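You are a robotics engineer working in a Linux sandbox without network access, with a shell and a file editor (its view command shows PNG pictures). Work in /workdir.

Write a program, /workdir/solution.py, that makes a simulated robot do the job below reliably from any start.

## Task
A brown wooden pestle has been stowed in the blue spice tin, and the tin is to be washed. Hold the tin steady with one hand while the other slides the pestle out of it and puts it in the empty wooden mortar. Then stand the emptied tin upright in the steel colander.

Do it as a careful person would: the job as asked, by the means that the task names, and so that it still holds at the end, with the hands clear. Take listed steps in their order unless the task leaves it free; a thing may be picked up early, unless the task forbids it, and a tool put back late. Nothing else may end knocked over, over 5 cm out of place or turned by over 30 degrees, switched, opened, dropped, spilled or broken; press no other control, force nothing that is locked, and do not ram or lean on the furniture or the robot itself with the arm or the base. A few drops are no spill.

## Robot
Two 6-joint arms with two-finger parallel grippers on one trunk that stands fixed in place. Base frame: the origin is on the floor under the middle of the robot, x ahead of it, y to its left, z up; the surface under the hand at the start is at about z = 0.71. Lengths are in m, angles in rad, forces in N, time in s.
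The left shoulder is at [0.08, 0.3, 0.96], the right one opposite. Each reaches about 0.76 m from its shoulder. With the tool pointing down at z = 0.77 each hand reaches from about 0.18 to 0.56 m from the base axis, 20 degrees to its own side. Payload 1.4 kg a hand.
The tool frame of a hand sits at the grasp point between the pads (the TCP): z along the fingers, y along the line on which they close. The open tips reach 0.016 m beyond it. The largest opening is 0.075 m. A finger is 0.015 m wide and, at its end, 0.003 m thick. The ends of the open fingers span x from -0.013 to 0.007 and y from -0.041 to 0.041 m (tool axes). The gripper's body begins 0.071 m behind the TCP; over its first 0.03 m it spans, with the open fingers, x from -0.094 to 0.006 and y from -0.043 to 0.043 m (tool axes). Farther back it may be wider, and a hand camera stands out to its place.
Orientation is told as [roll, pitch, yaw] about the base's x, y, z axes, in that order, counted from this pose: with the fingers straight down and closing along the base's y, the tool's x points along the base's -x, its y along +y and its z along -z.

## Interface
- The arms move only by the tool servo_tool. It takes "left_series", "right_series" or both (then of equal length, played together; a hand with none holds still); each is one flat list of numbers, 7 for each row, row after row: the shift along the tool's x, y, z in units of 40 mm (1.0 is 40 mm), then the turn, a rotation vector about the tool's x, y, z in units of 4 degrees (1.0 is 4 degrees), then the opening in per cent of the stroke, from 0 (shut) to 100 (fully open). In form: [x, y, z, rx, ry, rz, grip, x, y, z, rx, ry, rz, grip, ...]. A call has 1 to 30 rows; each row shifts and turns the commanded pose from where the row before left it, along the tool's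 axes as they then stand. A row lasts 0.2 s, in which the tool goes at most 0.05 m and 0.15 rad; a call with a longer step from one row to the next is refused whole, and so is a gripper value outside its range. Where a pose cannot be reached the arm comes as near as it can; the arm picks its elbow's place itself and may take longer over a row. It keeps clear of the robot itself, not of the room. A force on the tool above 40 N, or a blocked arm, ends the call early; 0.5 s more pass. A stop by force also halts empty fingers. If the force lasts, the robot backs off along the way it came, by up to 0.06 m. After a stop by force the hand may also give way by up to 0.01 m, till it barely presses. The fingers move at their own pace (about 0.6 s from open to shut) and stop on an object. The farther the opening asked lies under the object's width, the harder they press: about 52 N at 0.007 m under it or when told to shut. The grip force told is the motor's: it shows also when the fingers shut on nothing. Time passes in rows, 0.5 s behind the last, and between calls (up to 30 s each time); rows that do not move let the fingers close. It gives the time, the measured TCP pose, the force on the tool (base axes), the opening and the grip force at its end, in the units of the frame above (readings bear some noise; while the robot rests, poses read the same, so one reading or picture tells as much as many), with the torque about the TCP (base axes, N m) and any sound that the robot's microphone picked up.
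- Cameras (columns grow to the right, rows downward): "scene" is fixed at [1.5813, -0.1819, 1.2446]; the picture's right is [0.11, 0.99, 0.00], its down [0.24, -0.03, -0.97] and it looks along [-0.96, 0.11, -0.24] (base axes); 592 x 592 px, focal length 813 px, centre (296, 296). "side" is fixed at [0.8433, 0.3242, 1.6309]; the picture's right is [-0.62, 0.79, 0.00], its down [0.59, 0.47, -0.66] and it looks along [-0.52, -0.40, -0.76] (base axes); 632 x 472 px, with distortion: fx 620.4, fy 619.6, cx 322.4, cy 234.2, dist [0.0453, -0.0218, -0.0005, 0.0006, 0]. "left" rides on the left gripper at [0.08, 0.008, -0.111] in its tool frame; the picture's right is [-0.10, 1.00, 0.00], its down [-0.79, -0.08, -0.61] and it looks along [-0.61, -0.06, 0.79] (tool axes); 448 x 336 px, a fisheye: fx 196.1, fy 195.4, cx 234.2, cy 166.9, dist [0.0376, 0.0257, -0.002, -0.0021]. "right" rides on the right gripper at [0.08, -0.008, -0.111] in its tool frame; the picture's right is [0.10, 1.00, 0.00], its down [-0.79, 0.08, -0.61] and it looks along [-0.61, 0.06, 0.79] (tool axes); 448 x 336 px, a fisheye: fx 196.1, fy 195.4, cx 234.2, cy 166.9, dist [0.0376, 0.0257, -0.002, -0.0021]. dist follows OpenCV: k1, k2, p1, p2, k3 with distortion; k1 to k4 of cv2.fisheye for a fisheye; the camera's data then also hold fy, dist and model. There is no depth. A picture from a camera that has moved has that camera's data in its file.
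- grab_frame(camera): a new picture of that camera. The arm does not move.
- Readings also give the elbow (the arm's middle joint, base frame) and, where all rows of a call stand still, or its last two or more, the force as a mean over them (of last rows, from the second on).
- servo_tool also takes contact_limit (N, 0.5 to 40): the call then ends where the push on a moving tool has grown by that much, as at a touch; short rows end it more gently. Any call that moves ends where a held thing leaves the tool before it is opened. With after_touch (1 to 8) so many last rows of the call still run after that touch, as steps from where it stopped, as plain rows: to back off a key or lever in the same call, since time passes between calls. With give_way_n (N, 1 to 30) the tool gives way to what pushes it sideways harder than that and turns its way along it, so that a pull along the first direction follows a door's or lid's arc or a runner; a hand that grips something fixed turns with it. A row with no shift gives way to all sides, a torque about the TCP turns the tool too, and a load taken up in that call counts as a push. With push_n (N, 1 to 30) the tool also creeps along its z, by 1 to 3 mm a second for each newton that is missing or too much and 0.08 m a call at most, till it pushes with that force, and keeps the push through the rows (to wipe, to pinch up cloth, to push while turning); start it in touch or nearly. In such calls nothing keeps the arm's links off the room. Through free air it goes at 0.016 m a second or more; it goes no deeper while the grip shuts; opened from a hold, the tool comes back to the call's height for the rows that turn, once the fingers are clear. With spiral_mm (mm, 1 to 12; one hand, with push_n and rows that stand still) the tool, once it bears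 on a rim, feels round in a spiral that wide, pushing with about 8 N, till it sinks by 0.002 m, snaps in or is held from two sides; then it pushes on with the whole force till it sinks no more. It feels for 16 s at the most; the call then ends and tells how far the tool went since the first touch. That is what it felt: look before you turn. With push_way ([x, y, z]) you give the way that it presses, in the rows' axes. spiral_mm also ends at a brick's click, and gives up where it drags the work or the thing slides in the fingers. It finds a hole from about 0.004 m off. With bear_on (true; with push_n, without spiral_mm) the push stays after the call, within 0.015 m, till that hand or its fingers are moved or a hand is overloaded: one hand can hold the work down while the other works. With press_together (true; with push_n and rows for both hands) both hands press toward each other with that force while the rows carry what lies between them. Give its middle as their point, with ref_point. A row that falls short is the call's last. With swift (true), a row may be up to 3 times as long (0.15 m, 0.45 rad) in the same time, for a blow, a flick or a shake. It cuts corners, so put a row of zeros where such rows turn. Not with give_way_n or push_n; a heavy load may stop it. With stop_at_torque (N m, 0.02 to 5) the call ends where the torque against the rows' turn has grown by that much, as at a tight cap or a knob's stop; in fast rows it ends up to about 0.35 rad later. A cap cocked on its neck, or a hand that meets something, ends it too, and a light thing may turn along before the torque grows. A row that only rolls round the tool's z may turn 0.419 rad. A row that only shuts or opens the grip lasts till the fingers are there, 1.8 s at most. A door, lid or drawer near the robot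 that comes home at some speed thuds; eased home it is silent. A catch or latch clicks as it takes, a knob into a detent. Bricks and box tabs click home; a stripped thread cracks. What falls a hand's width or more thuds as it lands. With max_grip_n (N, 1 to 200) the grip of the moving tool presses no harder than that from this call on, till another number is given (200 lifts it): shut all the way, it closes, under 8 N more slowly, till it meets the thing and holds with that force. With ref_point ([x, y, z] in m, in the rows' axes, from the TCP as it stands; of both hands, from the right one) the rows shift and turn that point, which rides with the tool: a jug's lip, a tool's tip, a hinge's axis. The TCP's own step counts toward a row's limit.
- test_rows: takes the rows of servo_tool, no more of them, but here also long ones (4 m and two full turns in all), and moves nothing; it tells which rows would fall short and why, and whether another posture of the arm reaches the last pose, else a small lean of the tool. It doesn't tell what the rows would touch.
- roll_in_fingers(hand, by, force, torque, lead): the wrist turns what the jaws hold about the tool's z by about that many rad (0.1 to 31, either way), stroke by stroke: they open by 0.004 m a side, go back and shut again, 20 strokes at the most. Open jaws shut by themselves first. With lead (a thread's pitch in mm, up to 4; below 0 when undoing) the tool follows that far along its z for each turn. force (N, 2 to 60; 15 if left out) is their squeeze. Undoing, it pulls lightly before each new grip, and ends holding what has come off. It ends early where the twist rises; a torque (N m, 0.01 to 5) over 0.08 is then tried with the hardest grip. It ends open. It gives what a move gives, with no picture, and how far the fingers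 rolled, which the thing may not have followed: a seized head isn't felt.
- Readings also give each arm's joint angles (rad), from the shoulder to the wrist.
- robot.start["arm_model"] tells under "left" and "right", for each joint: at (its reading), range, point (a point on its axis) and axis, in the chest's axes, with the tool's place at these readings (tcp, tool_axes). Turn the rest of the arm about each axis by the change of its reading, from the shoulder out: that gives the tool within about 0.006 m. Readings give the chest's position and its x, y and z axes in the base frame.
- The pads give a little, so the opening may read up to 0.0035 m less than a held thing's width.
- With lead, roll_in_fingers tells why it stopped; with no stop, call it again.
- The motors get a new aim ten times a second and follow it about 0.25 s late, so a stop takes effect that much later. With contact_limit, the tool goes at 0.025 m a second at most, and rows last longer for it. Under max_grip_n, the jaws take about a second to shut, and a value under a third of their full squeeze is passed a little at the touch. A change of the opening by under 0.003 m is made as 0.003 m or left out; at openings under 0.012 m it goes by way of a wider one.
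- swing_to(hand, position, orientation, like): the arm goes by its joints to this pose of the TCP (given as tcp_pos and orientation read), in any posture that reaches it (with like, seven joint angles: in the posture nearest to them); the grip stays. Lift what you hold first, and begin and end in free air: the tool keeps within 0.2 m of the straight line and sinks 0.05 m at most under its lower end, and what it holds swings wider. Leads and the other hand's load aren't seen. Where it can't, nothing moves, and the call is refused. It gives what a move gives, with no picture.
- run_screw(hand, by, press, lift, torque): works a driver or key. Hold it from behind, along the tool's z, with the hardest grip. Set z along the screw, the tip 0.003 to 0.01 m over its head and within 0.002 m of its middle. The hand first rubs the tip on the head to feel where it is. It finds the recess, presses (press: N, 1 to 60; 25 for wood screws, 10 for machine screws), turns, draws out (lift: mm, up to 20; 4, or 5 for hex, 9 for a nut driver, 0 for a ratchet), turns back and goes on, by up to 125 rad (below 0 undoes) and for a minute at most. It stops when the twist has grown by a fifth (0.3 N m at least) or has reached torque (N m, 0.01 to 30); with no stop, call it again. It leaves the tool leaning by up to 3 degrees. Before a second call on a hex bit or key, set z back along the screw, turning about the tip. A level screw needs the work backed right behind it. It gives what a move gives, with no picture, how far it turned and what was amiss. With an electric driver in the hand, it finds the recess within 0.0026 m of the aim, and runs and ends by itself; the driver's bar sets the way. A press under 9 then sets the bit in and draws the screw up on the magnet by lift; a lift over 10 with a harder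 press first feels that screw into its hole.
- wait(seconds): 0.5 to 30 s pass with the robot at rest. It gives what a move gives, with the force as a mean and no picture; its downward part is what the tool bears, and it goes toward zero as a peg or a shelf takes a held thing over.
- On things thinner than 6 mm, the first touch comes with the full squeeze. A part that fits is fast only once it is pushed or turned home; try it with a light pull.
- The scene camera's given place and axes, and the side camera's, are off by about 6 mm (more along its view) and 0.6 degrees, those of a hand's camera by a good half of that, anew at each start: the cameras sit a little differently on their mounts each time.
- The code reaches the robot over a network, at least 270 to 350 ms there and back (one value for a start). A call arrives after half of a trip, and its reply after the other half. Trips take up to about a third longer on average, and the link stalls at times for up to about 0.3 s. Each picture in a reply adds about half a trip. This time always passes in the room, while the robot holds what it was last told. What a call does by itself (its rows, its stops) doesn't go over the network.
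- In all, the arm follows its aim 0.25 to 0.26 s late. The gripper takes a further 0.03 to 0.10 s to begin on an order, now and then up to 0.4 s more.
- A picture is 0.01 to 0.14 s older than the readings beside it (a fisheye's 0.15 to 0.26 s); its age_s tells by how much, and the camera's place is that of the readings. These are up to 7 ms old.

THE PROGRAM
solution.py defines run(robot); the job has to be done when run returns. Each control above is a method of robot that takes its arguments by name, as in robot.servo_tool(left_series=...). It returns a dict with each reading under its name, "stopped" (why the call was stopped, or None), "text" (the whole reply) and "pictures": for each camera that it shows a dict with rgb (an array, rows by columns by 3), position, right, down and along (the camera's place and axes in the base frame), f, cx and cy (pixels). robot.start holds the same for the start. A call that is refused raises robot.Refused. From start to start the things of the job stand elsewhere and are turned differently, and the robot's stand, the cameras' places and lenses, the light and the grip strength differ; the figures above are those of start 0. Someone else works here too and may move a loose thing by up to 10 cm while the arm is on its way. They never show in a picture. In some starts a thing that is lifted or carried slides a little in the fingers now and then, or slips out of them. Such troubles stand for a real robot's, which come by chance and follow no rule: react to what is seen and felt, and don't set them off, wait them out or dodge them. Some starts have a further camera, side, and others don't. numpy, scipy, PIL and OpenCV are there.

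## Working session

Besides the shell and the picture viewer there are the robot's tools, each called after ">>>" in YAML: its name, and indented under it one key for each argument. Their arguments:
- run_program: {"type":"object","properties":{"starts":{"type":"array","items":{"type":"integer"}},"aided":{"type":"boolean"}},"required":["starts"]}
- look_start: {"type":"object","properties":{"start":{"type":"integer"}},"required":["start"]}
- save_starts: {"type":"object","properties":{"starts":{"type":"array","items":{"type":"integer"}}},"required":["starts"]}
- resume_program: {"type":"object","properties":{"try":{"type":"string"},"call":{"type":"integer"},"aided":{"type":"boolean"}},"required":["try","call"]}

Start 0 reads:
clock: 0.0
left_tcp_pos: [0.3979, 0.3, 0.8853]
left_orientation: [0.011, -0.004, -0.009]
left_wrist_force: [1.0, -0.3, 0.3]
left_torque: [-0.01, -0.01, 0.0]
left_grip_width: 0.0749
left_grasp_force: 0.1
left_joint angles: [0.005, 0.466, 0.0, 1.627, 1.045, 1.581, -0.003]
left_elbow: [0.1988, 0.299, 1.196]
right_tcp_pos: [0.398, -0.2998, 0.8847]
right_orientation: [-0.007, -0.003, 0.011]
right_wrist_force: [-0.1, 0.0, 0.2]
right_torque: [-0.04, 0.02, 0.02]
right_grip_width: 0.0749
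right_grasp_force: 0.1
right_joint angles: [0.005, 0.468, 0.0, 1.627, 1.044, 1.578, -0.005]
right_elbow: [0.1988, -0.299, 1.1962]
chest position: [-0.0001, -0.0, 0.9601]
chest axes: [[1.0, 0.0, 0.0], [0.0, 1.0, 0.0], [0.0, 0.0, 1.0]]
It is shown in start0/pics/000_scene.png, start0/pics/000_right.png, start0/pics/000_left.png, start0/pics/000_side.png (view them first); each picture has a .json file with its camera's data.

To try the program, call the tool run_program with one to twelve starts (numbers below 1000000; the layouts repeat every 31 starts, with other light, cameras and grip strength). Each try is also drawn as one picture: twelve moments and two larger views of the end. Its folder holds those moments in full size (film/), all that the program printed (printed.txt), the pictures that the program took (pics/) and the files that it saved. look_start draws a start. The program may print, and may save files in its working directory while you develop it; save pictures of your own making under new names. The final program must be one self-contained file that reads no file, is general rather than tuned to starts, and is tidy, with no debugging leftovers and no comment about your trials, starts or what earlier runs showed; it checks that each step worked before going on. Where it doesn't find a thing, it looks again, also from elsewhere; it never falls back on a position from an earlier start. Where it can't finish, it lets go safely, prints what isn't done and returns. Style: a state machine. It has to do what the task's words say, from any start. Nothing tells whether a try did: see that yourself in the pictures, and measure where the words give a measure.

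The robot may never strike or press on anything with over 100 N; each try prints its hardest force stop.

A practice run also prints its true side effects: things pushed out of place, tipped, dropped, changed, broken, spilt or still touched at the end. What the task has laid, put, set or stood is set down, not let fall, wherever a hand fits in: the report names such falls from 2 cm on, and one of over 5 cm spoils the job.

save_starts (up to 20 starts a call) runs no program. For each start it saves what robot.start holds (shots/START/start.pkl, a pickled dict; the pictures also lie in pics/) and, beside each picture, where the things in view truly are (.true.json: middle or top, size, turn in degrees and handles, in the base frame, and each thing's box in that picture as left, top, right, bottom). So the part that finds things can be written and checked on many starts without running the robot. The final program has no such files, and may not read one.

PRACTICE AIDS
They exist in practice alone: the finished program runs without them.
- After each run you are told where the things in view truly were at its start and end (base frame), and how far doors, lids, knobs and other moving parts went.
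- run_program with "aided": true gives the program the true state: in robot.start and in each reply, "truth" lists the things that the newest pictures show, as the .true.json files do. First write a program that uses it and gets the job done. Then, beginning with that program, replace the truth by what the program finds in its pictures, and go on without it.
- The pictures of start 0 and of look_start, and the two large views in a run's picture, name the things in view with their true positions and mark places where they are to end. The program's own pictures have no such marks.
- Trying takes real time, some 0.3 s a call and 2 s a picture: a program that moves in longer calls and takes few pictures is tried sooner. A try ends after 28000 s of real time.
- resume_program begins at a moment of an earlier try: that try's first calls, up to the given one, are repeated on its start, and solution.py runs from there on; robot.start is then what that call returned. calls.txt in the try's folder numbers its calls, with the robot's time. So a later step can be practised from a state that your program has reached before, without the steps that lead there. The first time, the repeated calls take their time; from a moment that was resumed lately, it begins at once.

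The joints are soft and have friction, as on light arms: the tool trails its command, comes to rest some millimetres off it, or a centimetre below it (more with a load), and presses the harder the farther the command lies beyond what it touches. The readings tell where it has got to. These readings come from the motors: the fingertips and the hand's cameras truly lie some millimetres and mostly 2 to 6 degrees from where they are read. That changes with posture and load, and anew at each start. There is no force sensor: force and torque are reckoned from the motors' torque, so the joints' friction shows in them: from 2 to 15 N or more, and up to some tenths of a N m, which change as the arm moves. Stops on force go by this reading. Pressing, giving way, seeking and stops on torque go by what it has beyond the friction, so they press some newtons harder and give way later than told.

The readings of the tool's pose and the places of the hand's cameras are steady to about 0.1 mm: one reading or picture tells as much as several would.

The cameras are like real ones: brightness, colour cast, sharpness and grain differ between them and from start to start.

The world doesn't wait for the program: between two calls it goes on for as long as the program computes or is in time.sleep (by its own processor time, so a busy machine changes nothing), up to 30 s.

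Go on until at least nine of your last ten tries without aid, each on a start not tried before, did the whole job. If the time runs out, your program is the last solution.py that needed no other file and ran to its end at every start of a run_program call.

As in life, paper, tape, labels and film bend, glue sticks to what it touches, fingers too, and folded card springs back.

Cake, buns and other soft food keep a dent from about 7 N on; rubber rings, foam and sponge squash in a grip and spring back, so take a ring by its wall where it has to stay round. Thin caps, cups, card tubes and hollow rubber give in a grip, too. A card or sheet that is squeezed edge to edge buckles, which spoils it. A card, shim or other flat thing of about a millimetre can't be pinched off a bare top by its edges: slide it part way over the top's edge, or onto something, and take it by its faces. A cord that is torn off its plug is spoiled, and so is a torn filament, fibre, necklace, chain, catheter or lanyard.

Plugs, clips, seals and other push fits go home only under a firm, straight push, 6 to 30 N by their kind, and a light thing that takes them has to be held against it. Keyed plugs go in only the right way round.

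```bash
cd /workdir; ls -laR . | head -50; for f in start0/pics/*.json; do echo $f; cat $f; echo; done; nproc; python3 -c "import cv2, scipy, numpy; print(cv2.__version__, scipy.__version__, numpy.__version__)"; python3 --version
```

```text
.:
total 16
drwxr-xr-x  4 agent agent 4096 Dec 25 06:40 .
drwxr-xr-x 22 root  root  4096 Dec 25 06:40 ..
drwxr-xr-x  2 agent agent 4096 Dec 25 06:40 pics
drwxr-xr-x  3 agent agent 4096 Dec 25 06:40 start0

./pics:
total 8
drwxr-xr-x 2 agent agent 4096 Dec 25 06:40 .
drwxr-xr-x 4 agent agent 4096 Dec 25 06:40 ..

./start0:
total 12
drwxr-xr-x 3 agent agent 4096 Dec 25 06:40 .
drwxr-xr-x 4 agent agent 4096 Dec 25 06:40 ..
drwxr-xr-x 2 agent agent 4096 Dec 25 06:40 pics

./start0/pics:
total 1456
drwxr-xr-x 2 agent agent   4096 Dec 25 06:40 .
drwxr-xr-x 3 agent agent   4096 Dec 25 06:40 ..
-rw-r--r-- 1 agent agent    274 Jan  1  1970 000_left.json
-rw-r--r-- 1 agent agent 241722 Jan  1  1970 000_left.png
-rw-r--r-- 1 agent agent    274 Jan  1  1970 000_right.json
-rw-r--r-- 1 agent agent 243341 Jan  1  1970 000_right.png
-rw-r--r-- 1 agent agent    195 Jan  1  1970 000_scene.json
-rw-r--r-- 1 agent agent 526389 Jan  1  1970 000_scene.png
-rw-r--r-- 1 agent agent    275 Jan  1  1970 000_side.json
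-rw-r--r-- 1 agent agent 445209 Jan  1  1970 000_side.png
start0/pics/000_left.json
{"position": [0.3176, 0.3072, 0.9965], "right": [0.1056, 0.9944, 0.0088], "down": [0.7843, -0.0887, 0.614], "along": [0.6113, -0.0579, -0.7892], "f": 196.1, "cx": 234.2, "cy": 166.9, "fy": 195.4, "dist": [0.0376, 0.0257, -0.002, -0.0021], "model": "fisheye", "age_s": 0.231}
start0/pics/000_right.json
{"position": [0.3179, -0.3074, 0.9953], "right": [-0.1083, 0.9941, -0.0075], "down": [0.7839, 0.09, 0.6143], "along": [0.6113, 0.0606, -0.7891], "f": 196.1, "cx": 234.2, "cy": 166.9, "fy": 195.4, "dist": [0.0376, 0.0257, -0.002, -0.0021], "model": "fisheye", "age_s": 0.233}
start0/pics/000_scene.json
{"position": [1.5813, -0.1819, 1.2446], "right": [0.1112, 0.9938, 0.0], "down": [0.2417, -0.027, -0.97], "along": [-0.9639, 0.1078, -0.2433], "f": 813.3, "cx": 296.0, "cy": 296.0, "age_s": 0.083}
start0/pics/000_side.json
{"position": [0.8433, 0.3242, 1.6309], "right": [-0.6178, 0.7863, 0.0], "down": [0.5942, 0.4668, -0.655], "along": [-0.5151, -0.4047, -0.7556], "f": 620.4, "cx": 322.4, "cy": 234.2, "fy": 619.6, "dist": [0.0453, -0.0218, -0.0005, 0.0006, 0], "model": "radial", "age_s": 0.05}
2
4.12.0 1.16.1 2.3.5
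Python 3.13.15
```

View /workdir/start0/pics/000_scene.png

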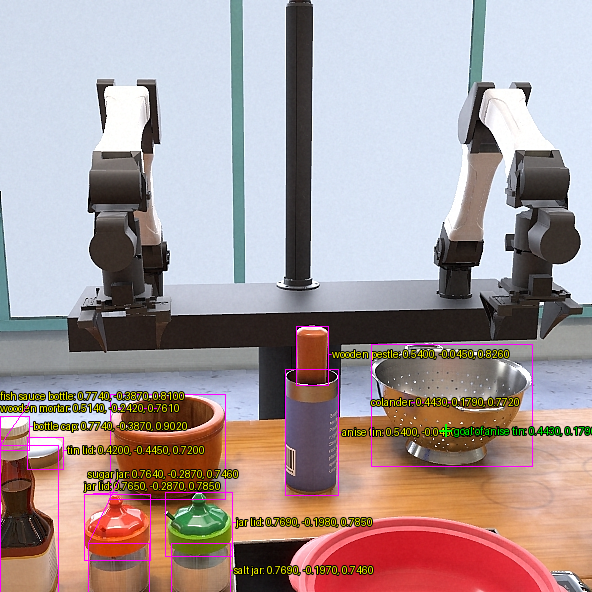

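View /workdir/start0/pics/000_side.png

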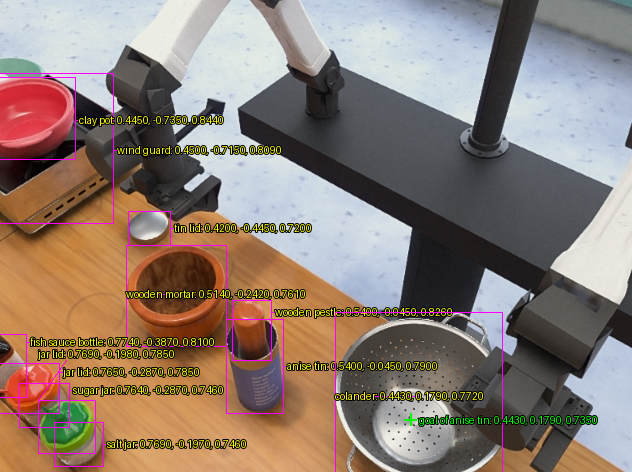

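View /workdir/start0/pics/000_left.png

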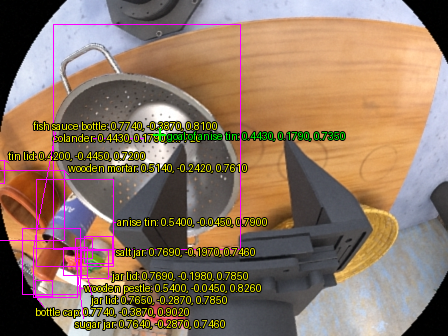

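View /workdir/start0/pics/000_right.png

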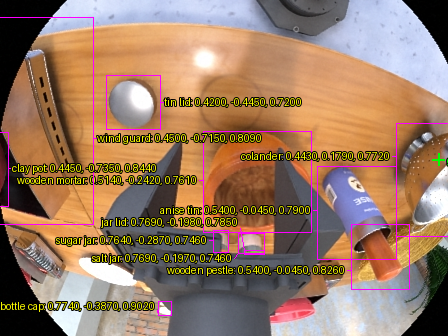

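>>> save_starts:
  starts: [0,1,2,3,4,5,6,7,8,9,10,11,12,13,14,15,16,17,18,19]

```text
shots/0: start.pkl, pics/000_scene.true.json, pics/000_right.true.json, pics/000_left.true.json, pics/000_side.true.json
shots/1: start.pkl, pics/000_scene.true.json, pics/000_right.true.json, pics/000_left.true.json, pics/000_side.true.json
shots/2: start.pkl, pics/000_scene.true.json, pics/000_right.true.json, pics/000_left.true.json, pics/000_side.true.json
shots/3: start.pkl, pics/000_scene.true.json, pics/000_right.true.json, pics/000_left.true.json, pics/000_side.true.json
shots/4: start.pkl, pics/000_scene.true.json, pics/000_right.true.json, pics/000_left.true.json, pics/000_side.true.json
shots/5: start.pkl, pics/000_scene.true.json, pics/000_right.true.json, pics/000_left.true.json, pics/000_side.true.json
shots/6: start.pkl, pics/000_scene.true.json, pics/000_right.true.json, pics/000_left.true.json, pics/000_side.true.json
shots/7: start.pkl, pics/000_scene.true.json, pics/000_right.true.json, pics/000_left.true.json, pics/000_side.true.json
shots/8: start.pkl, pics/000_scene.true.json, pics/000_right.true.json, pics/000_left.true.json, pics/000_side.true.json
shots/9: start.pkl, pics/000_scene.true.json, pics/000_right.true.json, pics/000_left.true.json, pics/000_side.true.json
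shots/10: start.pkl, pics/000_scene.true.json, pics/000_right.true.json, pics/000_left.true.json, pics/000_side.true.json
shots/11: start.pkl, pics/000_scene.true.json, pics/000_right.true.json, pics/000_left.true.json, pics/000_side.true.json
shots/12: start.pkl, pics/000_scene.true.json, pics/000_right.true.json, pics/000_left.true.json, pics/000_side.true.json
shots/13: start.pkl, pics/000_scene.true.json, pics/000_right.true.json, pics/000_left.true.json, pics/000_side.true.json
shots/14: start.pkl, pics/000_scene.true.json, pics/000_right.true.json, pics/000_left.true.json, pics/000_side.true.json
shots/15: start.pkl, pics/000_scene.true.json, pics/000_right.true.json, pics/000_left.true.json, pics/000_side.true.json
shots/16: start.pkl, pics/000_scene.true.json, pics/000_right.true.json, pics/000_left.true.json, pics/000_side.true.json
shots/17: start.pkl, pics/000_scene.true.json, pics/000_right.true.json, pics/000_left.true.json, pics/000_side.true.json
shots/18: start.pkl, pics/000_scene.true.json, pics/000_right.true.json, pics/000_left.true.json, pics/000_side.true.json
shots/19: start.pkl, pics/000_scene.true.json, pics/000_right.true.json, pics/000_left.true.json, pics/000_side.true.json
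```

```bash
cd /workdir; ls shots/0 shots/0/pics; cat shots/0/pics/000_scene.true.json; echo; python3 -c "
import pickle
d=pickle.load(open('shots/0/start.pkl','rb'))
for k,v in d.items():
    if k=='pictures':
        for c,p in v.items(): print(c,{a:(b if a!='rgb' else b.shape) for a,b in p.items()})
    else: print(k,repr(v))
"
```

```text
shots/0:
pics
start.pkl

shots/0/pics:
000_left.json
000_left.png
000_left.true.json
000_right.json
000_right.png
000_right.true.json
000_scene.json
000_scene.png
000_scene.true.json
000_side.json
000_side.png
000_side.true.json
{"time_s": 0.0, "things": [{"name": "anise tin", "centre": [0.54, -0.045, 0.79], "size": [0.072, 0.072, 0.16], "yaw": -90.0, "tilt": 0, "foot_top_z": [0.71, 0.87], "box": [285, 369, 338, 495]}, {"name": "wooden pestle", "centre": [0.54, -0.045, 0.826], "size": [0.046, 0.045, 0.224], "yaw": -90.0, "tilt": 0, "foot_top_z": [0.714, 0.938], "box": [296, 326, 328, 385]}, {"name": "wooden mortar", "centre": [0.514, -0.242, 0.761], "size": [0.156, 0.152, 0.103], "yaw": 46.0, "tilt": 0, "foot_top_z": [0.71, 0.813], "box": [110, 394, 225, 499]}, {"name": "colander", "centre": [0.443, 0.179, 0.772], "size": [0.3, 0.236, 0.125], "yaw": -178.0, "tilt": 0, "foot_top_z": [0.71, 0.835], "handles": [[0.296, 0.173, 0.831], [0.59, 0.185, 0.831]], "box": [371, 344, 532, 466]}, {"name": "tin lid", "centre": [0.42, -0.445, 0.72], "size": [0.082, 0.082, 0.02], "yaw": -90.0, "tilt": 0, "foot_top_z": [0.71, 0.73], "box": [27, 437, 63, 469]}, {"name": "jar lid", "centre": [0.765, -0.287, 0.785], "size": [0.074, 0.069, 0.071], "yaw": -20.0, "tilt": 0, "foot_top_z": [0.749, 0.82], "box": [84, 494, 150, 560]}, {"name": "bottle cap", "centre": [0.774, -0.387, 0.902], "size": [0.032, 0.032, 0.024], "yaw": -90.0, "tilt": 0, "foot_top_z":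 [0.89, 0.914], "box": [0, 416, 29, 450]}, {"name": "sugar jar", "centre": [0.764, -0.287, 0.746], "size": [0.065, 0.064, 0.072], "yaw": -20.0, "tilt": 0, "foot_top_z": [0.71, 0.782], "box": [88, 543, 149, 592]}, {"name": "jar lid", "centre": [0.769, -0.198, 0.785], "size": [0.074, 0.069, 0.071], "yaw": -80.0, "tilt": 0, "foot_top_z": [0.749, 0.82], "box": [165, 492, 232, 556]}, {"name": "fish sauce bottle", "centre": [0.774, -0.387, 0.81], "size": [0.069, 0.069, 0.2], "yaw": -90.0, "tilt": 0, "foot_top_z": [0.71, 0.91], "box": [0, 445, 58, 592]}, {"name": "salt jar", "centre": [0.769, -0.197, 0.746], "size": [0.065, 0.064, 0.072], "yaw": -80.0, "tilt": 0, "foot_top_z": [0.71, 0.782], "box": [171, 543, 230, 592]}, {"name": "wind guard", "centre": [0.45, -0.715, 0.809], "size": [0.25, 0.266, 0.069], "yaw": -90.0, "tilt": 0, "foot_top_z": [0.774, 0.844]}, {"name": "clay pot", "centre": [0.445, -0.735, 0.844], "size": [0.223, 0.192, 0.071], "yaw": -115.0, "tilt": 0, "foot_top_z": [0.809, 0.88]}]}
stopped None
text 'clock: 0.0\nleft_tcp_pos: [0.3979, 0.3, 0.8853]\nleft_orientation: [0.011, -0.004, -0.009]\nleft_wrist_force: [1.0, -0.3, 0.3]\nleft_torque: [-0.01, -0.01, 0.0]\nleft_grip_width: 0.0749\nleft_grasp_force: 0.1\nleft_joint angles: [0.005, 0.466, 0.0, 1.627, 1.045, 1.581, -0.003]\nleft_elbow: [0.1988, 0.299, 1.196]\nright_tcp_pos: [0.398, -0.2998, 0.8847]\nright_orientation: [-0.007, -0.003, 0.011]\nright_wrist_force: [-0.1, 0.0, 0.2]\nright_torque: [-0.04, 0.02, 0.02]\nright_grip_width: 0.0749\nright_grasp_force: 0.1\nright_joint angles: [0.005, 0.468, 0.0, 1.627, 1.044, 1.578, -0.005]\nright_elbow: [0.1988, -0.299, 1.1962]\nchest position: [-0.0001, -0.0, 0.9601]\nchest axes: [[1.0, 0.0, 0.0], [0.0, 1.0, 0.0], [0.0, 0.0, 1.0]]'
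clock 0.0
left_tcp_pos [0.3979, 0.3, 0.8853]
left_orientation [0.011, -0.004, -0.009]
left_wrist_force [1.0, -0.3, 0.3]
left_torque [-0.01, -0.01, 0.0]
left_grip_width 0.0749
left_grasp_force 0.1
left_joint angles [0.005, 0.466, 0.0, 1.627, 1.045, 1.581, -0.003]
left_elbow [0.1988, 0.299, 1.196]
right_tcp_pos [0.398, -0.2998, 0.8847]
right_orientation [-0.007, -0.003, 0.011]
right_wrist_force [-0.1, 0.0, 0.2]
right_torque [-0.04, 0.02, 0.02]
right_grip_width 0.0749
right_grasp_force 0.1
right_joint angles [0.005, 0.468, 0.0, 1.627, 1.044, 1.578, -0.005]
right_elbow [0.1988, -0.299, 1.1962]
chest position [-0.0001, -0.0, 0.9601]
chest axes [[1.0, 0.0, 0.0], [0.0, 1.0, 0.0], [0.0, 0.0, 1.0]]
scene {'position': array([ 1.5813, -0.1819,  1.2446]), 'right': array([0.1112, 0.9938, 0.    ]), 'down': array([ 0.2417, -0.027 , -0.97  ]), 'along': array([-0.9639,  0.1078, -0.2433]), 'f': 813.3, 'cx': 296.0, 'cy': 296.0, 'age_s': 0.083, 'rgb': (592, 592, 3)}
right {'position': array([ 0.3179, -0.3074,  0.9953]), 'right': array([-0.1083,  0.9941, -0.0075]), 'down': array([0.7839, 0.09  , 0.6143]), 'along': array([ 0.6113,  0.0606, -0.7891]), 'f': 196.1, 'cx': 234.2, 'cy': 166.9, 'fy': 195.4, 'dist': array([ 0.0376,  0.0257, -0.002 , -0.0021]), 'model': 'fisheye', 'age_s': 0.233, 'rgb': (336, 448, 3)}
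left {'position': array([0.3176, 0.3072, 0.9965]), 'right': array([0.1056, 0.9944, 0.0088]), 'down': array([ 0.7843, -0.0887,  0.614 ]), 'along': array([ 0.6113, -0.0579, -0.7892]), 'f': 196.1, 'cx': 234.2, 'cy': 166.9, 'fy': 195.4, 'dist': array([ 0.0376,  0.0257, -0.002 , -0.0021]), 'model': 'fisheye', 'age_s': 0.231, 'rgb': (336, 448, 3)}
side {'position': array([0.8433, 0.3242, 1.6309]), 'right': array([-0.6178,  0.7863,  0.    ]), 'down': array([ 0.5942,  0.4668, -0.655 ]), 'along': array([-0.5151, -0.4047, -0.7556]), 'f': 620.4, 'cx': 322.4, 'cy': 234.2, 'fy': 619.6, 'dist': array([ 0.0453, -0.0218, -0.0005,  0.0006,  0.    ]), 'model': 'radial', 'age_s': 0.05, 'rgb': (472, 632, 3)}
arm_model {'left': {'at': [0.00524, 0.46653, 0.0, 1.62577, 1.04563, 1.5804, -0.00297], 'range': [[-2.58309, 3.01942], [-1.53589, 2.05949], [0.0, 0.0], [0.03491, 3.05433], [-1.53589, 1.53589], [0.03491, 3.10669], [-2.05949, 2.05949]], 'point': [[0.06, 0.3, -0.0409], [0.08, 0.2999, 0.0], [0.08, 0.2999, 0.0], [0.1987, 0.2993, 0.2358], [0.4411, 0.298, 0.1657], [0.4808, 0.2978, 0.0919], [0.4415, 0.2984, 0.0565]], 'axis': [[0.0, 0.0, -1.0], [0.0052, 1.0, 0.0], [0.0, 0.0, 0.0], [0.0052, 1.0, 0.0], [0.0052, 1.0, 0.0], [1.0, -0.0052, 0.0037], [-0.0037, -0.0096, 0.9999]], 'slides': [False, False, False, False, False, False, False], 'tcp': [0.3979, 0.3, -0.0747], 'tool_axes': [[-1.0, 0.0082, -0.0036], [0.0081, 0.9999, 0.0097], [0.0037, 0.0096, -0.9999]]}, 'right': {'at': [0.00506, 0.4674, 0.0, 1.62734, 1.04318, 1.57708, -0.00559], 'range': [[-2.58309, 3.01942], [-1.53589, 2.05949], [0.0, 0.0], [0.03491, 3.05433], [-1.53589, 1.53589], [0.03491, 3.10669], [-2.05949, 2.05949]], 'point': [[0.06, -0.3, -0.0409], [0.08, -0.2999, 0.0], [0.08, -0.2999, 0.0], [0.1989, -0.2993, 0.2357], [0.4411, -0.2981, 0.1651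], [0.4809, -0.2979, 0.0913], [0.4415, -0.2983, 0.0558]], 'axis': [[0.0, 0.0, 1.0], [-0.005, 1.0, 0.0], [0.0, 0.0, 0.0], [-0.005, 1.0, 0.0], [-0.005, 1.0, 0.0], [-1.0, -0.005, -0.0037], [0.0038, -0.0062, -1.0]], 'slides': [False, False, False, False, False, False, False], 'tcp': [0.398, -0.2996, -0.0754], 'tool_axes': [[-0.9999, -0.0106, -0.0037], [-0.0106, 0.9999, -0.0062], [0.0038, -0.0062, -1.0]]}}
```

>>> save_starts:
  starts: [20,21,22,23,24,25,26,27,28,29,30,31,32,33,34,35,36,37,38,39]

```text
shots/20: start.pkl, pics/000_scene.true.json, pics/000_right.true.json, pics/000_left.true.json, pics/000_side.true.json
shots/21: start.pkl, pics/000_scene.true.json, pics/000_right.true.json, pics/000_left.true.json, pics/000_side.true.json
shots/22: start.pkl, pics/000_scene.true.json, pics/000_right.true.json, pics/000_left.true.json, pics/000_side.true.json
shots/23: start.pkl, pics/000_scene.true.json, pics/000_right.true.json, pics/000_left.true.json, pics/000_side.true.json
shots/24: start.pkl, pics/000_scene.true.json, pics/000_right.true.json, pics/000_left.true.json, pics/000_side.true.json
shots/25: start.pkl, pics/000_scene.true.json, pics/000_right.true.json, pics/000_left.true.json, pics/000_side.true.json
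shots/26: start.pkl, pics/000_scene.true.json, pics/000_right.true.json, pics/000_left.true.json, pics/000_side.true.json
shots/27: start.pkl, pics/000_scene.true.json, pics/000_right.true.json, pics/000_left.true.json, pics/000_side.true.json
shots/28: start.pkl, pics/000_scene.true.json, pics/000_right.true.json, pics/000_left.true.json, pics/000_side.true.json
shots/29: start.pkl, pics/000_scene.true.json, pics/000_right.true.json, pics/000_left.true.json, pics/000_side.true.json
shots/30: start.pkl, pics/000_scene.true.json, pics/000_right.true.json, pics/000_left.true.json, pics/000_side.true.json
shots/31: start.pkl, pics/000_scene.true.json, pics/000_right.true.json, pics/000_left.true.json, pics/000_side.true.json
shots/32: start.pkl, pics/000_scene.true.json, pics/000_right.true.json, pics/000_left.true.json, pics/000_side.true.json
shots/33: start.pkl, pics/000_scene.true.json, pics/000_right.true.json, pics/000_left.true.json, pics/000_side.true.json
shots/34: start.pkl, pics/000_scene.true.json, pics/000_right.true.json, pics/000_left.true.json, pics/000_side.true.json
shots/35: start.pkl, pics/000_scene.true.json, pics/000_right.true.json, pics/000_left.true.json, pics/000_side.true.json
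shots/36: start.pkl, pics/000_scene.true.json, pics/000_right.true.json, pics/000_left.true.json, pics/000_side.true.json
shots/37: start.pkl, pics/000_scene.true.json, pics/000_right.true.json, pics/000_left.true.json, pics/000_side.true.json
shots/38: start.pkl, pics/000_scene.true.json, pics/000_right.true.json, pics/000_left.true.json, pics/000_side.true.json
shots/39: start.pkl, pics/000_scene.true.json, pics/000_right.true.json, pics/000_left.true.json, pics/000_side.true.json
```

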